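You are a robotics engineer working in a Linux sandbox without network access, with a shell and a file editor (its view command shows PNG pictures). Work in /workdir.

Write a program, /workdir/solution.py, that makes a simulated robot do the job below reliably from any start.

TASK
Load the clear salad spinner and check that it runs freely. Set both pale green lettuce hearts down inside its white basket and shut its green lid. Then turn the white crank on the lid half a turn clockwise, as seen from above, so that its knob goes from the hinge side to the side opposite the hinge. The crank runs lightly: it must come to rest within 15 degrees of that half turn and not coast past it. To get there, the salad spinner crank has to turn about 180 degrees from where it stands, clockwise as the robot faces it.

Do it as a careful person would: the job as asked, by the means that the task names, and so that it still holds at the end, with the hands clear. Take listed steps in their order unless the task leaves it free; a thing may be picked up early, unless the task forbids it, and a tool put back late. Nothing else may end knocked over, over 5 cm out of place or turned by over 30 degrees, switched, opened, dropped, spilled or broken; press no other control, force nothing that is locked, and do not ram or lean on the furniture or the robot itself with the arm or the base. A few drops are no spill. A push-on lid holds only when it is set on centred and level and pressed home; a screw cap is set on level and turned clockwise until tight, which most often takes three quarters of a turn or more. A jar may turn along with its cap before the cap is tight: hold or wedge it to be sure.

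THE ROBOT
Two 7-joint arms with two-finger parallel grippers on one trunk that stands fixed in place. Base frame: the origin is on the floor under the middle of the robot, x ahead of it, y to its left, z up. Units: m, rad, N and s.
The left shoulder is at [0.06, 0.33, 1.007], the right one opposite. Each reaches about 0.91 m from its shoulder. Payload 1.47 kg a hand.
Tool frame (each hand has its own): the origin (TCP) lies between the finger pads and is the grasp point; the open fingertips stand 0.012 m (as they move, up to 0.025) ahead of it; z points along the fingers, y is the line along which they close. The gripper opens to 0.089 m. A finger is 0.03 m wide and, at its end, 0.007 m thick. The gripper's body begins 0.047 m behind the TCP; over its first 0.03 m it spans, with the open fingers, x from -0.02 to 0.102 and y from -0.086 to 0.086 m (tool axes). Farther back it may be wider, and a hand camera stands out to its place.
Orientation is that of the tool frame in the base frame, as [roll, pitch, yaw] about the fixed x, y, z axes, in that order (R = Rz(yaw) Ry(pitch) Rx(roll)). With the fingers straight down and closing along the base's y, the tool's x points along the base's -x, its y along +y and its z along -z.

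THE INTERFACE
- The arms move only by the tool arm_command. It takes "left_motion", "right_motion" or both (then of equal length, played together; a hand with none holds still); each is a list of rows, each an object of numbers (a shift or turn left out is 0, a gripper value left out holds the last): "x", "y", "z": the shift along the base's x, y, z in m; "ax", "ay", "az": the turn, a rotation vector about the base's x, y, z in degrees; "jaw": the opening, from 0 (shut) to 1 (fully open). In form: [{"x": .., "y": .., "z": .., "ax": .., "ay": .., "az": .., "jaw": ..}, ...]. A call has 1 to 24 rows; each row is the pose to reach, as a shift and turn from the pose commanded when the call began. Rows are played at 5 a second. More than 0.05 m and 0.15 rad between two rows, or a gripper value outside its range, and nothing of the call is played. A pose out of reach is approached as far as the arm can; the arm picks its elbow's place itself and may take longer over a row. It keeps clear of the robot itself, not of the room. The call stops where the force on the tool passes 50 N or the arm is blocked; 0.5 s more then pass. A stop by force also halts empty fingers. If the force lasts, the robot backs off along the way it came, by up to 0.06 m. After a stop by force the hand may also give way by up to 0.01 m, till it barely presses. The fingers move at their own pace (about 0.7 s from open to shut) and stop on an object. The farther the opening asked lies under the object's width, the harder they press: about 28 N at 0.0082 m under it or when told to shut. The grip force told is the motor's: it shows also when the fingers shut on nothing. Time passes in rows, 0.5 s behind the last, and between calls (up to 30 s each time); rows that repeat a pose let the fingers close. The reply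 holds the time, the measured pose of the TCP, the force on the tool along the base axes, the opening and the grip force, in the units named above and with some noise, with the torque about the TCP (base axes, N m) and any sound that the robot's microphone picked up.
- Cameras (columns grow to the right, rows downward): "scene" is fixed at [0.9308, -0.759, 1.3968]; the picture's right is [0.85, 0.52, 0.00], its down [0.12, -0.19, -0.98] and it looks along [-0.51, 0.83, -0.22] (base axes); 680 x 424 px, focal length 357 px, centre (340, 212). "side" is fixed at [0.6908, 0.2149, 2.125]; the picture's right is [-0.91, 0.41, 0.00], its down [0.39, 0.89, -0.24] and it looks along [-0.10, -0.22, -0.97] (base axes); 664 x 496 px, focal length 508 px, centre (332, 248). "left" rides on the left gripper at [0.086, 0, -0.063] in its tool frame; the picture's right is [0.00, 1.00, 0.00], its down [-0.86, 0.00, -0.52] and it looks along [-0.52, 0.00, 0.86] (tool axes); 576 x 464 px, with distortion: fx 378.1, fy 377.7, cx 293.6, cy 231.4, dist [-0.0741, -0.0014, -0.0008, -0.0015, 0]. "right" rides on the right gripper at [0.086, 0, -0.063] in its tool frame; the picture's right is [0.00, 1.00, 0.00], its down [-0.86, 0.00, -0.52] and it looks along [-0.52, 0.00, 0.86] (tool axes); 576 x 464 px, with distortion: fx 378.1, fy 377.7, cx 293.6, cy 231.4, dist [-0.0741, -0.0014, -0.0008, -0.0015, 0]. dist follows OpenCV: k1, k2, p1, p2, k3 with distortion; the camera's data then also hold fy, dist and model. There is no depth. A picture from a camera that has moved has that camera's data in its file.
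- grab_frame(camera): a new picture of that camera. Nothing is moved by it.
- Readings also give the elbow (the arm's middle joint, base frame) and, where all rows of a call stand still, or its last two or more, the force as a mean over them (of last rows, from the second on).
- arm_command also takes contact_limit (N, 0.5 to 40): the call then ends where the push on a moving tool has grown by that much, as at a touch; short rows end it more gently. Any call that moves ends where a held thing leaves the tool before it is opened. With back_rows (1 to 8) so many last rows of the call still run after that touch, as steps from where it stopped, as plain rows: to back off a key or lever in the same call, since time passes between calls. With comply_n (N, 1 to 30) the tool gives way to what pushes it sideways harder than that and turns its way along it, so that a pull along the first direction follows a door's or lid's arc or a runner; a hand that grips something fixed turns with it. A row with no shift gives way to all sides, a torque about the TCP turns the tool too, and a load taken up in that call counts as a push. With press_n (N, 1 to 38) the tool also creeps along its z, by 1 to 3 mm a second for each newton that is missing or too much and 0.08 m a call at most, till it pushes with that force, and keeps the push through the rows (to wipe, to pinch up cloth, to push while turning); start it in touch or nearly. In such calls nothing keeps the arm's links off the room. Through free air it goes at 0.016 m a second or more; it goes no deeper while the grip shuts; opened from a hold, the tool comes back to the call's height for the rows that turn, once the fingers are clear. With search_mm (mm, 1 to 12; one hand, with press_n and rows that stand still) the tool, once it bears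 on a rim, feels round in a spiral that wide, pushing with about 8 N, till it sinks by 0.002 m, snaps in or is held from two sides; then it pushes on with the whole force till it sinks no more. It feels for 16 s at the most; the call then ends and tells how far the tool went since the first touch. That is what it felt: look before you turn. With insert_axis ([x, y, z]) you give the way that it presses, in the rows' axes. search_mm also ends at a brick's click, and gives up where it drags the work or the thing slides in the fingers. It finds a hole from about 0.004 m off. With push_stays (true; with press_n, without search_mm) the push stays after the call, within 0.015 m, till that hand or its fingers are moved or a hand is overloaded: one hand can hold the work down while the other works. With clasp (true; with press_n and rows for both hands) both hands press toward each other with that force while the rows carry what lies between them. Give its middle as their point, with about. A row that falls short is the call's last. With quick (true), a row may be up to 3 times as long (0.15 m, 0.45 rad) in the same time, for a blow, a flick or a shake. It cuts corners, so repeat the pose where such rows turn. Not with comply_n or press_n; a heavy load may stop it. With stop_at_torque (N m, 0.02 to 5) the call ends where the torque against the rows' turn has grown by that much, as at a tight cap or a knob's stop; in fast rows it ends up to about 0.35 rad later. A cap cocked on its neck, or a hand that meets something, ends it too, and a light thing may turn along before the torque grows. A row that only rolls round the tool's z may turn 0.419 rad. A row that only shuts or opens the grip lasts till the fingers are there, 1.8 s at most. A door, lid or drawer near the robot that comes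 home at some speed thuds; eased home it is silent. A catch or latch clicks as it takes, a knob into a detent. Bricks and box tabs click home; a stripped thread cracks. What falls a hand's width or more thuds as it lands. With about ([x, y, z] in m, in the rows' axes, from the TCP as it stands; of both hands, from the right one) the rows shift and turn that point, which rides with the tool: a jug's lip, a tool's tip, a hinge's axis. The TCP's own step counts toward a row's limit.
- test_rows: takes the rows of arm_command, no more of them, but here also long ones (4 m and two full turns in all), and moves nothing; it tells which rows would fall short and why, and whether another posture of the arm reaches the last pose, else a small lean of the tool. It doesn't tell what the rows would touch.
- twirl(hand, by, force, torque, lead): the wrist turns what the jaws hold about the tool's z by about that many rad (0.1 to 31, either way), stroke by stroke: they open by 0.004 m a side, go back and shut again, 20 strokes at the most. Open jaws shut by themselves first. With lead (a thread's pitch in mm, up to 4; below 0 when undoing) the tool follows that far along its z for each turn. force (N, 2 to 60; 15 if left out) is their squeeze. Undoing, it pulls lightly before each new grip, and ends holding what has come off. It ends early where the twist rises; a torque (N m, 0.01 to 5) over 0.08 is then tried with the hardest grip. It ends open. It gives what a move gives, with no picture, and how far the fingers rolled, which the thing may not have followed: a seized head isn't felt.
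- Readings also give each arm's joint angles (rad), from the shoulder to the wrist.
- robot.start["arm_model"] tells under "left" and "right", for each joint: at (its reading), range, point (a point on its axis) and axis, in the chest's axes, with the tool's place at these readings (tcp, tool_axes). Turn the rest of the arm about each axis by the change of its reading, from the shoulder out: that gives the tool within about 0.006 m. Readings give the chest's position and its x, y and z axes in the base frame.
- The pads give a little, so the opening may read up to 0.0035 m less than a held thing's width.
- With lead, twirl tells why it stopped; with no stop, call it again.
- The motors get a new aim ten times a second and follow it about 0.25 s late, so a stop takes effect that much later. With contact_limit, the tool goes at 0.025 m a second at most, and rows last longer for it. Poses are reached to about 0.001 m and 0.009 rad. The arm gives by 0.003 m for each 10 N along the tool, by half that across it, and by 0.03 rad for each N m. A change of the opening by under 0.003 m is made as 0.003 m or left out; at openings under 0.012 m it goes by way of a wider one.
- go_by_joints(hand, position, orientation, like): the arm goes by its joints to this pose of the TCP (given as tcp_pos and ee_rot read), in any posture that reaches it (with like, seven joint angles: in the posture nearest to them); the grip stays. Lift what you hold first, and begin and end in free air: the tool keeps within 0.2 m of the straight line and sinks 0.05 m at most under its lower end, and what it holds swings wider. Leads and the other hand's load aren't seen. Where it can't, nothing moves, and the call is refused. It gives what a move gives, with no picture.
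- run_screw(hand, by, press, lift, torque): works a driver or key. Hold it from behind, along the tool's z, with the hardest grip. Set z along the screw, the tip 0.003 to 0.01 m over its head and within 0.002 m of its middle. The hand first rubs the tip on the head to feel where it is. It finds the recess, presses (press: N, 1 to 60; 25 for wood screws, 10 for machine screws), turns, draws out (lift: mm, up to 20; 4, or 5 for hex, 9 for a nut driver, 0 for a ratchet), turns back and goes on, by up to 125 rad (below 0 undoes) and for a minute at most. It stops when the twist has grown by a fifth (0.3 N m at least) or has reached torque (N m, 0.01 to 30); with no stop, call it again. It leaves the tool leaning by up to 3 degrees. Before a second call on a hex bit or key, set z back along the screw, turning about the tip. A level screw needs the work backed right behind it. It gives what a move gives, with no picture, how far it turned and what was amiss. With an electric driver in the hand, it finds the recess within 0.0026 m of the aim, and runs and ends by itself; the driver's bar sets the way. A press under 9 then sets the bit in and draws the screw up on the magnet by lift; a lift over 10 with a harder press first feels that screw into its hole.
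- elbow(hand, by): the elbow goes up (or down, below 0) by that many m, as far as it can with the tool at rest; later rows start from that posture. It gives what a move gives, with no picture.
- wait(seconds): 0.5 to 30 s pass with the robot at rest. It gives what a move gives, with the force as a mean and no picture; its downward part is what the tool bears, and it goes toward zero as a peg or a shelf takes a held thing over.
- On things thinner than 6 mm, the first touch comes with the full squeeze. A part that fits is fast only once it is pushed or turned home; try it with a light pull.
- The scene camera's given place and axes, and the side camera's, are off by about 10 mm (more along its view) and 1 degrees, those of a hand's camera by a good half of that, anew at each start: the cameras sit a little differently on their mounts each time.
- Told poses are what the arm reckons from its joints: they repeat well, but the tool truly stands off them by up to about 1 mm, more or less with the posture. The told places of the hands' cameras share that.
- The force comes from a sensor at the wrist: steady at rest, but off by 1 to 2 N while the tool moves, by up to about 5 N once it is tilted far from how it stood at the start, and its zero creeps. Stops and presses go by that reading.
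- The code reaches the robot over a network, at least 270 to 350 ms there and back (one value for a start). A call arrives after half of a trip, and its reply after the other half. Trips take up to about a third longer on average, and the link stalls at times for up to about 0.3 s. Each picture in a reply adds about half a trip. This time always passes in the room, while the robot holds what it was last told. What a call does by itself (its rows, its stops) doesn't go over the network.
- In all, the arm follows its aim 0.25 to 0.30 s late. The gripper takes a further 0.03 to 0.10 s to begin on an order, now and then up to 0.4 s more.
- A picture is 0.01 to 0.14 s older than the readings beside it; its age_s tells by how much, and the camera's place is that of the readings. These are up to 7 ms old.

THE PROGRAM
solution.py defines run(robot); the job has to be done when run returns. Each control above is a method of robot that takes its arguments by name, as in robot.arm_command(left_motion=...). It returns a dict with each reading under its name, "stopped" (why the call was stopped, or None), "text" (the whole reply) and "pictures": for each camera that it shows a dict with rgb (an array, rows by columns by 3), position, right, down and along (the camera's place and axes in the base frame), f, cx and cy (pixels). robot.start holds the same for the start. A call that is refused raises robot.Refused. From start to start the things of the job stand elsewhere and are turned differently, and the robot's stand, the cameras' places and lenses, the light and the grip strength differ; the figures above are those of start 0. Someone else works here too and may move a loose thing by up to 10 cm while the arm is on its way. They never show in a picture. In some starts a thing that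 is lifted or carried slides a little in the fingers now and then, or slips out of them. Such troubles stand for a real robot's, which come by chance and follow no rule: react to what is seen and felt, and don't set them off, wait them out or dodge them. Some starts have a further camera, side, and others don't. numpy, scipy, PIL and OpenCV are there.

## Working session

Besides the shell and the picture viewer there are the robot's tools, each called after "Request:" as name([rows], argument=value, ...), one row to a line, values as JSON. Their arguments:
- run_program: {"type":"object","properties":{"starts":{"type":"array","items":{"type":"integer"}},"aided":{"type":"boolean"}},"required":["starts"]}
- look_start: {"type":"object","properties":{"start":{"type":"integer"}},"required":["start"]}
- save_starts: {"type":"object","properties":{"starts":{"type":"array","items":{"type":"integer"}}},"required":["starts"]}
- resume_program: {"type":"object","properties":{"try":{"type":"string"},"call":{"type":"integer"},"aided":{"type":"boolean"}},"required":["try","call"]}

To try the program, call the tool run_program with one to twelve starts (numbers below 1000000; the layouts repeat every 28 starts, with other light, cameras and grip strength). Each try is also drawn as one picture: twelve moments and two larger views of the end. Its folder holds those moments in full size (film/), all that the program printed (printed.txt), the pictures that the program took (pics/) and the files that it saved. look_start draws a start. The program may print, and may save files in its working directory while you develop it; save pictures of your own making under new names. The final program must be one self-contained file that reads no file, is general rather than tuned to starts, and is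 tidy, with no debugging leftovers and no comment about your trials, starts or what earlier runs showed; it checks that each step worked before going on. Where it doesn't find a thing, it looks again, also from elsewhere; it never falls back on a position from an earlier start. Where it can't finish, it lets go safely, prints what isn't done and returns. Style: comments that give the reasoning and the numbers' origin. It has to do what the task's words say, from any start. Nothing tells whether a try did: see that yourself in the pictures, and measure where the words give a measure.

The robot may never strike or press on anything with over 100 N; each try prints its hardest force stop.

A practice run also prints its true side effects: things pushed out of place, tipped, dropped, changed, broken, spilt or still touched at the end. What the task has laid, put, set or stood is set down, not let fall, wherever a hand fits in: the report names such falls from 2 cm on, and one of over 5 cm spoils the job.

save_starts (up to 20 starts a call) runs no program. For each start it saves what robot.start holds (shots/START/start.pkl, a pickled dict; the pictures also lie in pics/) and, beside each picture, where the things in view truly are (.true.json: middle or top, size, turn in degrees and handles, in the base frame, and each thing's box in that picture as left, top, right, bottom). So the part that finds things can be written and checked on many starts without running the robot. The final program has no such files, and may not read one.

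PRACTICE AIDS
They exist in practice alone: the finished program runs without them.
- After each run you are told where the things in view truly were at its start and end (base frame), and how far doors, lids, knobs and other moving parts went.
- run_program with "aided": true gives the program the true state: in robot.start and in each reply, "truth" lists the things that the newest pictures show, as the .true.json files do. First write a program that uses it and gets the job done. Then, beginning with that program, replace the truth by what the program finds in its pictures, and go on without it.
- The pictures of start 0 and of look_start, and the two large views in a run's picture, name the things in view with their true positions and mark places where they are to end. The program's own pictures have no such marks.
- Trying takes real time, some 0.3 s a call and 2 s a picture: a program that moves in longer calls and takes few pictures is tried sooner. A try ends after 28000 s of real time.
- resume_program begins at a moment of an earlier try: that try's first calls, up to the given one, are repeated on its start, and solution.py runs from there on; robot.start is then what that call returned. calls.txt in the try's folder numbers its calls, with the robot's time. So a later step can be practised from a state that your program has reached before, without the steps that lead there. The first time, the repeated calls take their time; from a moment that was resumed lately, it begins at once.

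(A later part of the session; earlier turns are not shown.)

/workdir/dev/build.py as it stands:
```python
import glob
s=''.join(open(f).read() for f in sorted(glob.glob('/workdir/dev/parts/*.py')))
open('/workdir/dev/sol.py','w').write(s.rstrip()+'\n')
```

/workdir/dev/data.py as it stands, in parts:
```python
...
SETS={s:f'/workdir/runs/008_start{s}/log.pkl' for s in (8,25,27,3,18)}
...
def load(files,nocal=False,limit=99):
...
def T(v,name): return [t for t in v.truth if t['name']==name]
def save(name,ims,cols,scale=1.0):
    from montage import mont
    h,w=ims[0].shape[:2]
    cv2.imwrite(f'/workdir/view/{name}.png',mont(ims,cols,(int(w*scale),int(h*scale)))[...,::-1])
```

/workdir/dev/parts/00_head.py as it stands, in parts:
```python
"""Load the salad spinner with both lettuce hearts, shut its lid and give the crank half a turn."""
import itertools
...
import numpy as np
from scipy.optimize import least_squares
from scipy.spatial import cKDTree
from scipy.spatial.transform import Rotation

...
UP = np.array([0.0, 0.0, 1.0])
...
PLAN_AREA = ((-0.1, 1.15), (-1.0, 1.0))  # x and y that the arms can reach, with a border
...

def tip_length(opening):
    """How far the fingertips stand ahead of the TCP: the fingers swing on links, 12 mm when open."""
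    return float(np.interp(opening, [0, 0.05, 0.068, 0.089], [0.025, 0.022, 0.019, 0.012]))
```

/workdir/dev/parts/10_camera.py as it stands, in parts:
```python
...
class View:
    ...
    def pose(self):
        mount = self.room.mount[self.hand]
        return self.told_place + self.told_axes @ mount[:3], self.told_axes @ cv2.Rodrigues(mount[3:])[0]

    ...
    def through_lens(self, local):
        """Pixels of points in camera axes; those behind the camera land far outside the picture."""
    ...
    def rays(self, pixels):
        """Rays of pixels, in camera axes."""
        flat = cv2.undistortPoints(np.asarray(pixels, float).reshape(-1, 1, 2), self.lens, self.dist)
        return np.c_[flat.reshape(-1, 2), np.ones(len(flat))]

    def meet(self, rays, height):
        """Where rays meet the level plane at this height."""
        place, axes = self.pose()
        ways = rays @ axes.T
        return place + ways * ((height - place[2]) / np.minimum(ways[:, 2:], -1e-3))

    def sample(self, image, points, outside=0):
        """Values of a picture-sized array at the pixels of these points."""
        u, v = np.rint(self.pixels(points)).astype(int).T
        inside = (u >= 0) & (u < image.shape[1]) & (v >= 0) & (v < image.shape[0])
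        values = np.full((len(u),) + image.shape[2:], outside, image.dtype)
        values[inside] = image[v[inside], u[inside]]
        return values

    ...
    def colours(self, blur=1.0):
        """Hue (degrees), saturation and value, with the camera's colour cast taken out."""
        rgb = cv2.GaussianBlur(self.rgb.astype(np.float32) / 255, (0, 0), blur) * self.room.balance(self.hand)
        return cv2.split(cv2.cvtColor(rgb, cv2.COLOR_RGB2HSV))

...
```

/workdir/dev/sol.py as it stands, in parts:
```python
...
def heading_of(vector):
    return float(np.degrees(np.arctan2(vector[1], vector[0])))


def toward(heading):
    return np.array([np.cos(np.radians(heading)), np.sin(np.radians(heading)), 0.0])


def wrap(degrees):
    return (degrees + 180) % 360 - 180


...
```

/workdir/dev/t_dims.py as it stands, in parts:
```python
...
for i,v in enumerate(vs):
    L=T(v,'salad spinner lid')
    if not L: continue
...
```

```bash
cd /workdir
cat > dev/parts/20_spinner.py <<'EOF'
# ---------------------------------------------------------------- the spinner

def ring(radius, count):
    turns = np.linspace(0, 2 * np.pi, count, endpoint=False)
    return radius * np.c_[np.cos(turns), np.sin(turns), np.zeros(count)]


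def to_segment(points, a, b):
    a, way = np.asarray(a), np.subtract(b, a)
    share = np.clip((points - a) @ way / (way @ way), 0, 1)
    return np.linalg.norm(points - a - share[..., None] * way, axis=-1)


def lid_frames(states, counter):
    """Pivots and lid axes (rows: toward the tab, along the hinge, out of the top) for (x, y, hinge, angle)."""
    x, y, hinge, angle = np.moveaxis(np.asarray(states, float), -1, 0)
    hinge, angle = np.radians(hinge), np.radians(angle)[..., None]
    back = np.stack([np.cos(hinge), np.sin(hinge), 0 * x], -1)
    pivot = np.stack([x, y, 0 * x + counter + PIVOT_HEIGHT], -1) + PIVOT_OFFSET * back
    return pivot, np.stack([UP * np.sin(angle) - back * np.cos(angle), np.cross(UP, back),
                            UP * np.cos(angle) + back * np.sin(angle)], -2)


class Spinner:
    """Where the spinner stands: its centre, the heading of its hinge and the lid's angle (degrees)."""

    def __init__(self, room, state):
        self.room, self.state = room, np.array(state, float)
        self.centre = np.r_[self.state[:2], room.counter]
        self.hinge, self.angle = self.state[2:]
        self.pivot, self.lid_axes = lid_frames(self.state, room.counter)

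    def with_lid_at(self, angle):
        return Spinner(self.room, np.r_[self.state[:3], angle])

    def on_lid(self, points):
        return self.pivot + np.asarray(points) @ self.lid_axes

    def knob(self, heading, height):
        """A point on the knob's axis with the lid shut, at a height above the counter."""
        return self.centre + CRANK_RADIUS * toward(heading) + height * UP

    def to_bowl(self, points):
        offset = points - self.centre
        section = np.stack([np.hypot(offset[..., 0], offset[..., 1]), offset[..., 2]], -1)
        return np.min([to_segment(section, a, b) for a, b in zip(BOWL_SECTION, BOWL_SECTION[1:])], 0)

    def to_lid(self, points):
        along, across, out = np.moveaxis((points - self.pivot) @ self.lid_axes.T, -1, 0)
        radius = np.hypot(along - PIVOT_OFFSET, across)
        disc = np.hypot(np.maximum(radius - LID_RADIUS, 0), out - np.clip(out, *LID_FACES))
        tab = np.linalg.norm([along - np.clip(along, PIVOT_OFFSET, TAB_END), out - np.clip(out, *TAB_FACES),
                              np.maximum(np.abs(across) - TAB_WIDTH / 2, 0)], axis=0)
        return np.minimum(disc, tab)

    def to_crank(self, points):
        """Distance to all the room that the crank's knob can sweep."""
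        along, across, out = np.moveaxis((points - self.pivot) @ self.lid_axes.T, -1, 0)
        beyond = np.hypot(along - PIVOT_OFFSET, across) - CRANK_RADIUS - KNOB_WIDTH / 2
        return np.hypot(np.maximum(beyond, 0), out - np.clip(out, 0, KNOB_TOP - PIVOT_HEIGHT))

    def distance(self, points):
        return np.min([self.to_bowl(points), self.to_lid(points), self.to_crank(points)], 0)

    def lid_parts(self):
        """Corner points of the lid's disc and of its tab."""
        disc = np.vstack([ring(LID_RADIUS, 48) + [PIVOT_OFFSET, 0, face] for face in LID_FACES])
        tab = list(itertools.product((0.24, TAB_END), (-TAB_WIDTH / 2, TAB_WIDTH / 2), TAB_FACES))
        return self.on_lid(disc), self.on_lid(tab)

    def off_outline(self, view, rays):
        """How many pixels these rays pass outside (or, below 0, inside) the lid's outline."""
        gaps = []
        for part in self.lid_parts():
            local = view.local(part)
            flat = local[:, :2] / np.maximum(local[:, 2:], 0.01)
            hull = flat[cv2.convexHull(flat.astype(np.float32), returnPoints=False)[:, 0]]
            edges = np.roll(hull, -1, 0) - hull
            normals = edges[:, ::-1] * [1, -1] / (np.linalg.norm(edges, axis=1, keepdims=True) + 1e-12)
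            gaps.append((rays[:, :2] @ normals.T - (hull * normals).sum(1)).max(1))
        return np.min(gaps, 0) * view.lens[0, 0]

    def hides(self, view):
        """Mask of the pixels taken up by the lid and its green hinge block, with a border."""
        mask = np.zeros(view.rgb.shape[:2], np.uint8)
        block = self.pivot + np.vstack([ring(0.03, 8), ring(0.03, 8) - 0.025 * UP])
        for part in (*self.lid_parts(), block):
            local = view.local(part)
            local = local[local[:, 2] > 0.03]
            if len(local) > 2:
                cv2.fillConvexPoly(mask, cv2.convexHull(view.through_lens(local).astype(np.int32)), 1)
        return cv2.dilate(mask, np.ones((9, 9), np.uint8)) > 0


def lid_evidence(view):
    """Votes per pixel (+1 the lid's green, -1 anything else, 0 hidden) and rays along the green's outline."""
    hue, saturation, value = view.colours()
    # The lid has hue 80 to 88 and saturation 0.72; lettuce has 60 to 75 and 0.45 to 0.6.
    sure = (hue > 74) & (hue < 110) & (saturation > 0.6) & (value > 0.08)
    # Halfway to the counter's colour, so that the outline lies mid-edge and takes in the lid's sheen.
    green = ((hue > 64) & (hue < 115) & (saturation > 0.4) & (value > 0.08)).astype(np.uint8)
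    count, labels = cv2.connectedComponents(cv2.morphologyEx(green, cv2.MORPH_OPEN, np.ones((3, 3), np.uint8)))
    lid = np.bincount(labels[sure], minlength=count) > np.maximum(0.4 * np.bincount(labels.ravel()), 800)
    lid[0] = False
    lid = lid[labels]
    contours = cv2.findContours(lid.astype(np.uint8), cv2.RETR_EXTERNAL, cv2.CHAIN_APPROX_NONE)[0]
    outline = np.vstack([c[::4, 0] for c in contours] + [np.zeros((0, 2), int)])
    trusted = cv2.erode(np.pad(view.clear, 1).astype(np.uint8), np.ones((9, 9), np.uint8))[1:-1, 1:-1]
    outline = outline[trusted[outline[:, 1], outline[:, 0]] > 0]
    votes = (np.where(lid, 1, -1) * view.clear).astype(np.int8)
    return votes, view.rays(outline) if len(outline) else np.zeros((0, 3))


def fit_spinner(room, views, guesses, known=None):
    """The spinner whose lid best explains the green in these pictures, or None if none does.

    The guesses (x, y, hinge, angle) are ranked by colour, the best are fitted to the outline.
    A known earlier state is tried as well, and holds whatever the pictures leave open.
    """
    evidence = [(view, *lid_evidence(view)) for view in views]
    evidence = [e for e in evidence if len(e[2]) >= 15]
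    if not evidence:
        return None
    inside = np.vstack([ring(0.08, 6), ring(0.108, 14), [[0.138, 0, 0]]]) + [PIVOT_OFFSET, 0, 0]
    outside = np.delete(ring(0.15, 14), 0, 0) + [PIVOT_OFFSET, 0, 0]

    def votes_for(states, points):
        pivots, axes = lid_frames(states, room.counter)
        spots = (pivots[:, None] + points @ axes).reshape(-1, 3)
        return np.hstack([view.sample(votes, spots).reshape(len(states), -1) for view, votes, _ in evidence])

    def gaps(state):
        spinner = Spinner(room, state)
        # Contour pixels lie half a pixel inside the true edge.
        return np.concatenate([spinner.off_outline(view, rays) + 0.5 for view, _, rays in evidence])

    guesses = np.array(guesses, float)
    score = votes_for(guesses, inside).sum(1) - (votes_for(guesses, outside) > 0).sum(1)
    starts = list(guesses[np.argsort(-score)[:3]]) + ([] if known is None else [known])
    best, most = None, 0
    for start in starts:
        state = start
        # The lid's angle is held tightly to its guess: one picture hardly tells it from a shift.
        for pixels in (8, 1.5):
            def misfit(x):
                off = gaps(x) / pixels
                return np.r_[np.sign(off) * np.sqrt(np.log1p(off ** 2)), (x - start) / [0.01, 0.01, 2, 0.3]]
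            state = least_squares(misfit, state, x_scale=[0.002, 0.002, 1, 1], max_nfev=20).x
        on_edge = np.exp(-(gaps(state) / 3) ** 2)
        votes = votes_for(state[None], inside)
        covered = (votes > 0).sum() / max((votes != 0).sum(), 1)
        # Sheen and the crank take up to a third of the green; they also add false stretches of outline.
        if covered > 0.6 and on_edge.mean() > 0.35 and on_edge.sum() > max(most, 40):
            best, most = Spinner(room, state), on_edge.sum()
    return best


def search_spinner(room, views):
    """Look for the open spinner anywhere in reach; its opening faces the robot to within 50 degrees."""
    places = itertools.product(np.arange(0.15, 0.95, 0.03), np.arange(-0.78, 0.79, 0.03))
    return fit_spinner(room, views, [(x, y, heading_of((x, y)) + turn, 90)
                                     for x, y in places for turn in (-50, -25, 0, 25, 50)])


def track_spinner(spinner, view, angles):
    """Find the spinner again within the 0.1 m that it may have been moved, its lid at one of these angles."""
    shifts = np.arange(-0.12, 0.121, 0.015)
    guesses = [np.r_[spinner.state[:3] + step, angle]
               for step in itertools.product(shifts, shifts, (-20, -10, 0, 10, 20)) for angle in angles]
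    return fit_spinner(spinner.room, [view], guesses, np.r_[spinner.state[:3], angles[0]])


def find_knob(spinner, view):
    """Heading of the crank's knob in a picture from above, or None.

    Arm and knob are colourless on the green; sheen is too, but has no green right beside it.
    """
    grey = np.clip((0.55 - view.colours()[1]) / 0.3, 0, 1) * view.clear
    headings = np.arange(0, 360, 1.0)

    def greyness(spots):
        along, across, height = np.array(spots).T
        points = [spinner.centre + np.outer(along, toward(h)) + np.outer(across, toward(h + 90))
                  + np.outer(height, UP) for h in headings]
        return view.sample(grey, np.vstack(points)).reshape(len(headings), -1).mean(1)

    top = np.array([CRANK_RADIUS, 0, KNOB_TOP])
    rod = [(along, across, CRANK_ARM_HEIGHT) for along in (0.038, 0.042, 0.046) for across in (-0.005, 0, 0.005)]
    beside = [(along, across, CRANK_ARM_HEIGHT) for along in (0.038, 0.042, 0.046) for across in (-0.014, 0.014)]
    around = [spot for spot in ring(KNOB_WIDTH / 2 + 0.004, 16) if spot[0] > -0.005] + top
    score = (greyness(np.vstack([ring(0.005, 6) + top, ring(0.0105, 16) + top, rod]))
             - greyness(np.vstack([around, beside])))
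    if score.max() < 0.35:
        return None
    peak = headings[score.argmax()]
    offsets = wrap(headings - peak)
    weights = np.maximum(score - 0.7 * score.max(), 0) * (np.abs(offsets) < 20)
    return peak + float(weights @ offsets / weights.sum())


EOF
cat > dev/parts/30_hearts.py <<'EOF'
# ---------------------------------------------------------------- lettuce and clutter

Heart = namedtuple('Heart', 'centre outline area whole')


def lettuce_mask(view, spinner):
    """Pale green pixels.  The dumpling press is as green but has a saturation under 0.25."""
    hue, saturation, value = view.colours(1.5)
    mask = (hue > 51) & (hue < 100) & (saturation > 0.3) & (value > 0.06) & view.clear & ~spinner.hides(view)
    mask = cv2.morphologyEx(mask.astype(np.uint8), cv2.MORPH_OPEN, np.ones((5, 5), np.uint8))
    return cv2.morphologyEx(mask, cv2.MORPH_CLOSE, np.ones((5, 5), np.uint8))


def lettuce_patches(view, spinner, floor):
    """Each pale green patch, laid on the plane through the middle of a heart that lies on this floor."""
    place = view.pose()[0]
    open_view = np.pad(view.clear & ~spinner.hides(view), 1).astype(np.uint8)
    open_view = cv2.erode(open_view, np.ones((5, 5), np.uint8))[1:-1, 1:-1]
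    patches = []
    for contour in cv2.findContours(lettuce_mask(view, spinner), cv2.RETR_EXTERNAL, cv2.CHAIN_APPROX_NONE)[0]:
        pixels = contour[:, 0]
        if len(pixels) < 30:
            continue
        outline = view.meet(view.rays(pixels), floor + HEART_RADIUS)
        moments = cv2.moments(outline[:, :2].astype(np.float32) * 1000)
        if moments['m00'] < 100:
            continue
        centre = np.array([moments['m10'] / moments['m00'] / 1000, moments['m01'] / moments['m00'] / 1000,
                           floor + HEART_RADIUS])
        # Seen aslant, a round body's shadow on the plane is stretched by 1 / cosine along the view.
        sight = centre - place
        cosine = -sight[2] / np.linalg.norm(sight)
        if cosine < 0.45:
            continue
        way = toward(heading_of(sight))
        outline = outline - np.outer((outline - centre) @ way * (1 - cosine), way)
        whole = open_view[pixels[:, 1], pixels[:, 0]].mean() > 0.97
        patches.append(Heart(centre, outline, moments['m00'] * 1e-6 * cosine, whole))
    return patches


def hearts_on_counter(view, spinner):
    """Patches of a heart's size (0.085 by 0.05 m, about 0.003 m2) outside the bowl."""
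    hearts = []
    place = view.pose()[0]
    for patch in lettuce_patches(view, spinner, spinner.room.counter):
        width, length = sorted(cv2.minAreaRect(patch.outline[:, :2].astype(np.float32))[1])
        # The line of sight to lettuce in the basket goes on to meet this plane outside the bowl.
        in_basket = patch.centre + (place - patch.centre) * FLOOR_HEIGHT / (place - patch.centre)[2]
        if (0.0014 < patch.area < 0.0048 and 0.024 < width < 0.068 and 0.045 < length < 0.11
                and patch.area > 0.55 * width * length
                and np.linalg.norm((in_basket - spinner.centre)[:2]) > 0.115):
            hearts.append(patch)
    return hearts


def lettuce_in_basket(view, spinner):
    return [patch for patch in lettuce_patches(view, spinner, spinner.room.counter + FLOOR_HEIGHT)
            if patch.area > 0.0005 and np.linalg.norm((patch.centre - spinner.centre)[:2]) < 0.085]


def gather_hearts(views, spinner):
    """Hearts over several pictures, the best attested first; each from its steepest whole view."""
    sightings = [(heart, view) for view in views for heart in hearts_on_counter(view, spinner)]
    sightings.sort(key=lambda s: (not s[0].whole, np.linalg.norm((s[0].centre - s[1].pose()[0])[:2])))
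    groups = []
    for heart, _ in sightings:
        near = [g for g in groups if np.linalg.norm(g[0].centre - heart.centre) < 0.04]
        if near:
            near[0].append(heart)
        else:
            groups.append([heart])
    return [g[0] for g in sorted(groups, key=lambda g: -sum(1 + h.whole for h in g))]


class Clutter:
    """Room taken by the other things, carved out of cubes: where a picture shows counter, nothing stands before it.

    It is a guess (glass is missed, shade is taken for a thing), so it steers choices and forbids none.
    """
    STEP = 0.01
    LEVELS = 30

    def __init__(self, room):
        self.room = room
        self.corner = np.array([PLAN_AREA[0][0], PLAN_AREA[1][0], room.counter + self.STEP])
        shape = [round((high - low) / self.STEP) for low, high in PLAN_AREA] + [self.LEVELS]
        self.cubes = self.corner + self.STEP * np.moveaxis(np.indices(shape), 0, -1)
        self.empty = np.zeros(shape, bool)
        self.filled = np.zeros(shape, int)
        self.field = np.ones(shape)

    def carve(self, views, spinner):
        for view in views:
            hue, saturation, value = view.colours(3)
            counter = (np.abs(hue - 39) < 10) & (np.abs(saturation - 0.39) < 0.12) & (value > 0.15)
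            counter |= (value > 0.9) & (saturation < 0.4) & (np.abs(hue - 48) < 18)  # where red is clipped
            counter |= cv2.dilate(lettuce_mask(view, spinner), np.ones((9, 9), np.uint8)) > 0
            counter = cv2.erode(cv2.medianBlur(counter.astype(np.uint8), 7), np.ones((5, 5), np.uint8))
            verdict = (np.where(counter > 0, 1, -1) * view.clear).astype(np.int8)
            open_cubes = ~self.empty
            verdict = view.sample(verdict, self.cubes[open_cubes])
            self.filled[open_cubes] += verdict < 0
            self.empty[open_cubes] = verdict > 0
        # One picture gives only a cone; and things stand on the counter, so a gap ends a column.
        solid = np.cumprod(~self.empty & (self.filled >= 2), axis=2).astype(bool)
        # The spinner has its own, exact model.
        reach = self.cubes[:, :, 0] - spinner.centre
        solid[np.linalg.norm(reach[..., :2], axis=2) < 0.15] = False
        solid[spinner.to_lid(self.cubes[:, :, -5]) < 0.04] = False
        self.heights = solid.sum(2)
        if solid.any():
            self.field = (distance_transform_edt(~solid) - 0.5) * self.STEP

    def distance(self, points):
        index = np.moveaxis((points - self.corner) / self.STEP, -1, 0)
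        above = np.maximum(index[2] - self.LEVELS + 1, 0) * self.STEP
        return map_coordinates(self.field, index, order=1, mode='nearest') + above


EOF
python - <<'EOF'
p='/workdir/dev/parts/00_head.py'
s=open(p).read()
s=s.replace("from scipy.optimize import least_squares\nfrom scipy.spatial import cKDTree\n","from scipy.ndimage import distance_transform_edt, map_coordinates\nfrom scipy.optimize import least_squares\n")
s=s.replace("\n\n\ndef tip_length",'''

# The spinner's make, measured in calibrated pictures; heights are above the counter (m).
FLOOR_HEIGHT = 0.016  # the basket's floor
BOWL_SECTION = ((0, 0.016), (0.083, 0.016), (0.102, 0.112), (0.12, 0.125), (0.1, 0))  # radius, height
PIVOT_OFFSET, PIVOT_HEIGHT = 0.128, 0.13  # the hinge's axis, from the centre
LID_RADIUS, LID_FACES = 0.124, (-0.004, 0.009)  # faces: from the plane through the hinge's axis
TAB_END, TAB_WIDTH, TAB_FACES = 0.279, 0.056, (-0.003, 0.007)  # the handle opposite the hinge
LID_TOP = 0.143  # the middle of the shut lid, which is a little domed
CRANK_RADIUS, CRANK_ARM_HEIGHT = 0.06, 0.159
KNOB_WIDTH, KNOB_TOP = 0.026, 0.197
HEART_RADIUS, HEART_LENGTH = 0.022, 0.085


def tip_length''')
open(p,'w').write(s)
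EOF
python dev/build.py
cat > dev/t_per.py <<'EOF'
from data import *
import time
ims=[]
for s,f in SETS.items():
    room,vs=load(f)
    t=time.time(); sp=sol.search_spinner(room,vs[:8]); t=time.time()-t
    L=T(vs[0],'salad spinner lid')[0]; B=T(vs[0],'salad spinner basket inside')[0]
    if sp is None: print(s,'NO SPINNER'); continue
    hs=sol.gather_hearts(vs[:8],sp)
    tr=np.array([h['centre'] for h in T(vs[0],'lettuce heart')])
    def err(h): d=h.centre-tr; return np.round(d[np.argmin(np.linalg.norm(d,axis=1))][:2]*1000).astype(int).tolist()
    print(s,'%.1fs'%t,np.round((sp.centre[:2]-B['top'][:2])*1000,1),round(sp.hinge-B['yaw']-90,1),round(sp.angle,1),[(err(h),round(h.area*1e4)) for h in hs],'| close',[[(err(h),round(h.area*1e4)) for h in sol.hearts_on_counter(v,sp)] for v in vs[8:]])
    t=time.time(); c=sol.Clutter(room); c.carve(vs,sp)
    im=cv2.applyColorMap(np.clip(c.heights*12+(c.heights>0)*30,0,255).astype(np.uint8),cv2.COLORMAP_TURBO)[...,::-1].copy()
    im=cv2.resize(im,None,fx=3,fy=3,interpolation=cv2.INTER_NEAREST)
    def px(p): return (int((p[1]+1)*300+1),int((p[0]+.1)*300+1))
    for h in tr: cv2.circle(im,px(h),10,(255,255,255),1)
    cv2.circle(im,px(sp.centre),37,(255,255,255),1)
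    im=im[::-1,::-1].copy(); cv2.putText(im,str(s),(5,360),0,.8,(255,255,255),2); ims.append(im)
save('m',ims[:12],3,0.93)
EOF
cd dev && python t_per.py
```

```text
8 0.3s [1.  0.4] -0.2 90.4 [([-1, -4], 26), ([-4, -1], 25)] | close [[([-4, 0], 26)], [([-4, 1], 26)], [([-2, -3], 23)], [([0, -1], 27)], [([0, -3], 25)], [([0, -1], 27)]]
25 0.3s [ 1.1 -0.5] -0.5 89.5 [([-2, -5], 27), ([2, -2], 27)] | close [[([-2, -5], 27)], [([-2, -5], 29)], [([-1, -5], 25)], [([2, -2], 29)], [([0, -3], 27)], [([4, -1], 30)]]
27 0.4s [ 0.5 -0.7] -0.5 89.8 [([0, 1], 26), ([-2, -6], 27)] | close [[([-1, -6], 27)], [([-2, -5], 29)], [([-1, -6], 25)], [([0, 1], 27)], [([-1, 1], 27)], [([2, -1], 26)]]
3 0.3s [1.3 1.5] -0.0 90.0 [([1, -1], 25), ([-2, -5], 25)] | close [[([-2, -4], 26)], [([-3, -2], 26)], [([-1, -5], 24)], [([3, 0], 28)], [([0, -1], 27)], [([4, 1], 28)]]
18 0.3s [ 0.4 -0.3] -0.2 90.2 [([-5, 2], 24), ([-2, -5], 31)] | close [[([-4, 2], 26)], [([-4, 3], 25)], [([-4, 3], 25)], [([-2, -4], 31)], [([-1, -6], 31)], [([-1, -3], 29)]]
1 0.3s [ 1.4 -0.3] -0.3 90.0 [([1, 3], 26), ([-2, -2], 28)] | close [[([1, 5], 26)], [([2, 3], 27)], [([-3, -2], 29)], [([-2, 0], 28)]]
2 0.3s [-1.1 -2.8] 0.0 90.1 [([-4, 0], 25), ([2, -2], 29)] | close [[([-4, 1], 24)], [([-3, 1], 25)], [([0, -2], 27)], [([2, -2], 29)]]
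4 0.3s [ 1.1 -1.2] 0.4 89.5 [([2, 2], 26), ([-4, -2], 26)] | close [[([-4, 0], 26)], [([-4, -2], 26)], [([3, 1], 25)], [([2, 1], 27)]]
7 0.3s [1.6 0.6] -0.9 90.2 [([1, -1], 26), ([-4, -2], 25)] | close [[([-4, -2], 26)], [([-4, -3], 25)], [([1, 0], 25)], [([1, 0], 26)]]
10 0.3s [2.  1.6] -0.2 90.4 [([2, -2], 30), ([3, 0], 27)] | close [[([4, 0], 26)], [([3, 1], 28)], [([2, -2], 29)], [([3, -2], 31)]]
13 0.4s [0.9 0.6] -0.3 90.7 [([1, 0], 25), ([-3, -5], 25)] | close [[([2, 1], 25)], [([2, 0], 26)], [([-3, -4], 26)], [([-1, -2], 27)]]
16 0.3s [-1.3 -0.4] 0.1 90.1 [([-1, 3], 25), ([-2, -2], 25)] | close [[([-1, 4], 25)], [([0, 3], 26)], [([-1, -1], 26)], [([0, 1], 27)]]
19 0.3s [-0.3  1.7] -0.3 89.5 [([-2, -4], 28), ([0, 3], 25)] | close [[([-1, -3], 28)], [([-1, -4], 27)], [([-1, 3], 26)], [([-1, 3], 27)]]
```

View /workdir/view/m.png

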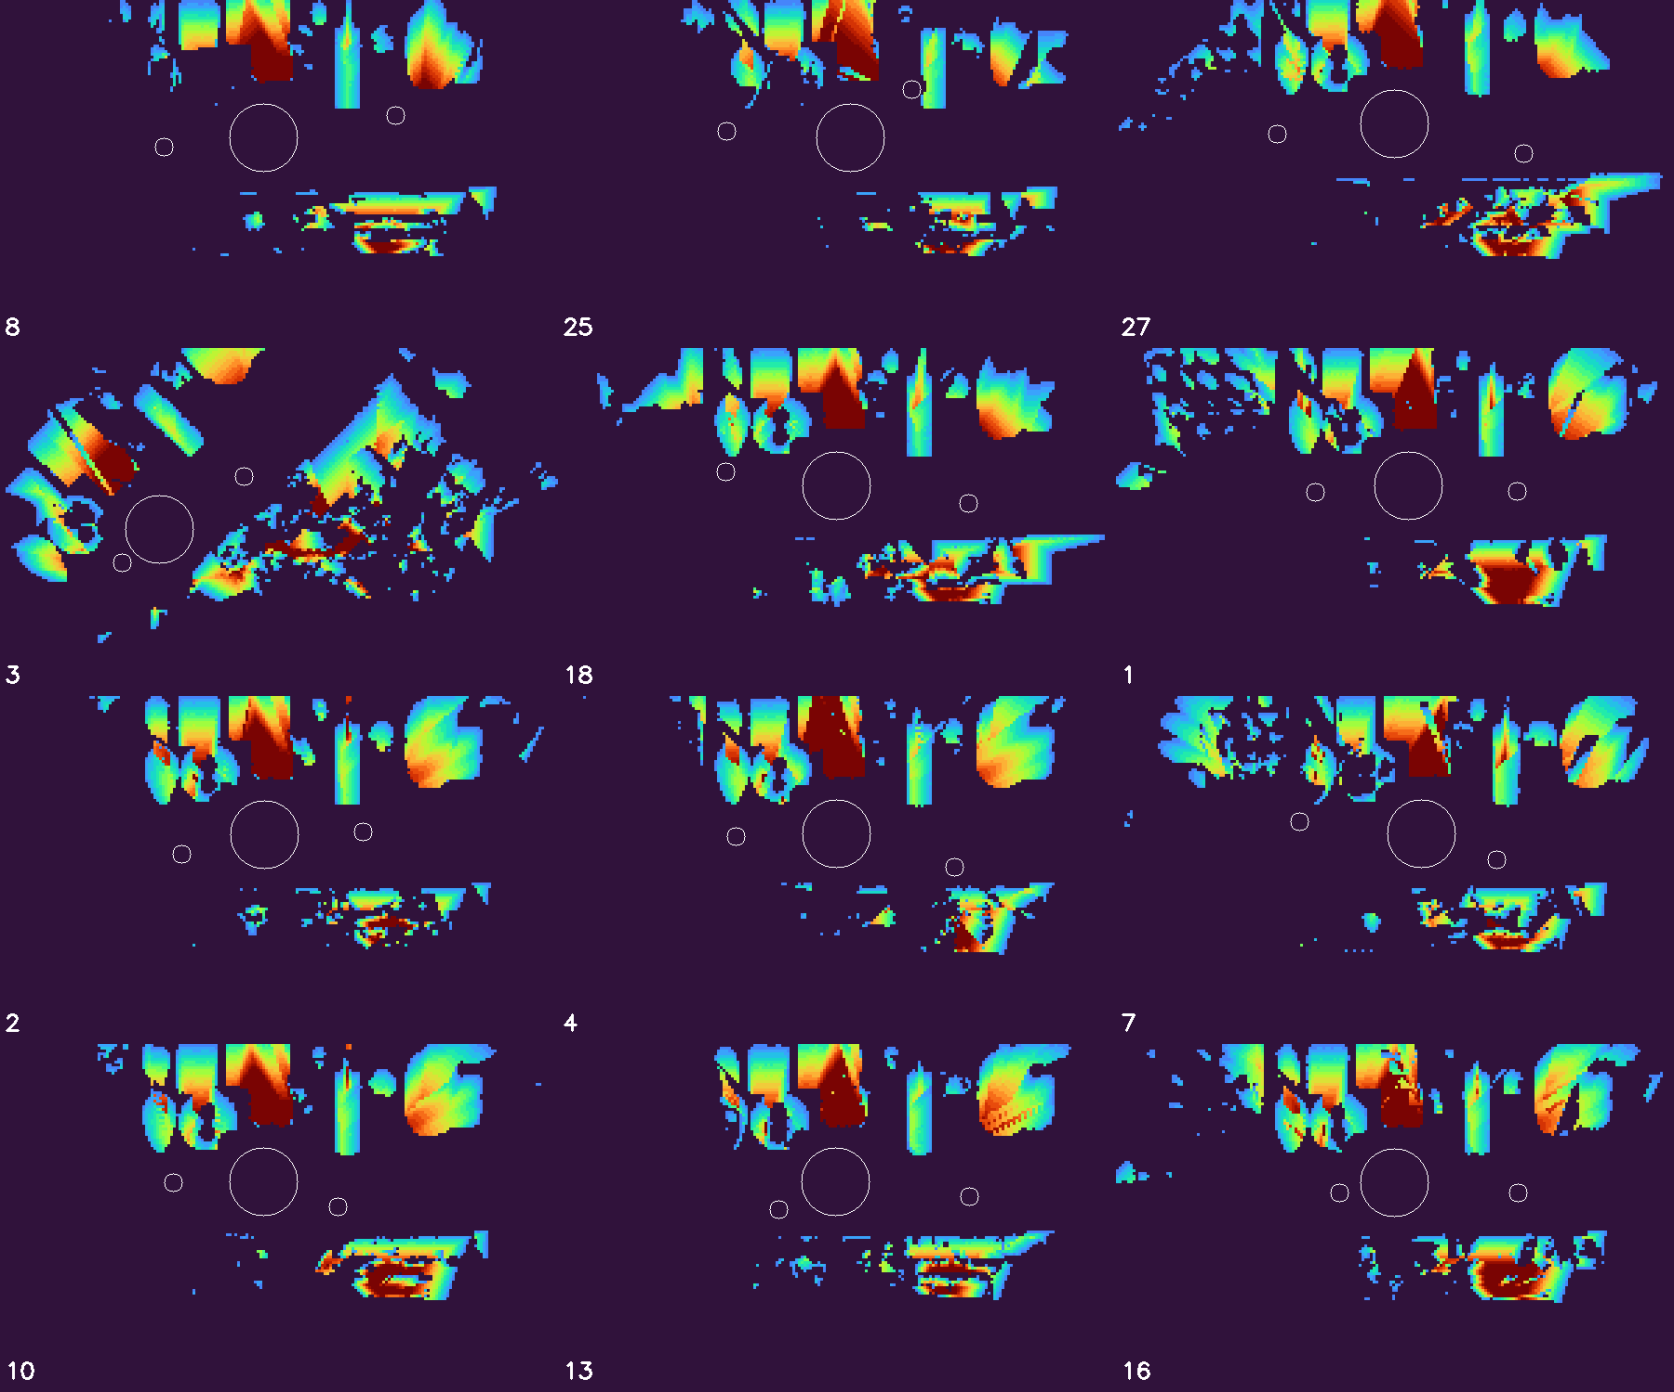

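```bash
cd /workdir/dev && cat > t_glass.py <<'EOF'
from data import *
ims=[]
for s,i in ((8,12),(8,6),(25,11),(3,9)):
    room,vs=load(SETS[s]); v=vs[i]
    h,sa,val=v.colours(3)
    ims+=[v.rgb,cv2.applyColorMap(np.clip((sa-0.1)/0.5*255,0,255).astype(np.uint8),cv2.COLORMAP_TURBO)[...,::-1].copy(),cv2.applyColorMap(np.clip((h-18)/40*255,0,255).astype(np.uint8),cv2.COLORMAP_TURBO)[...,::-1].copy()]
save('m',ims,3,0.75)
EOF
python t_glass.py
```

```text
(no output)
```

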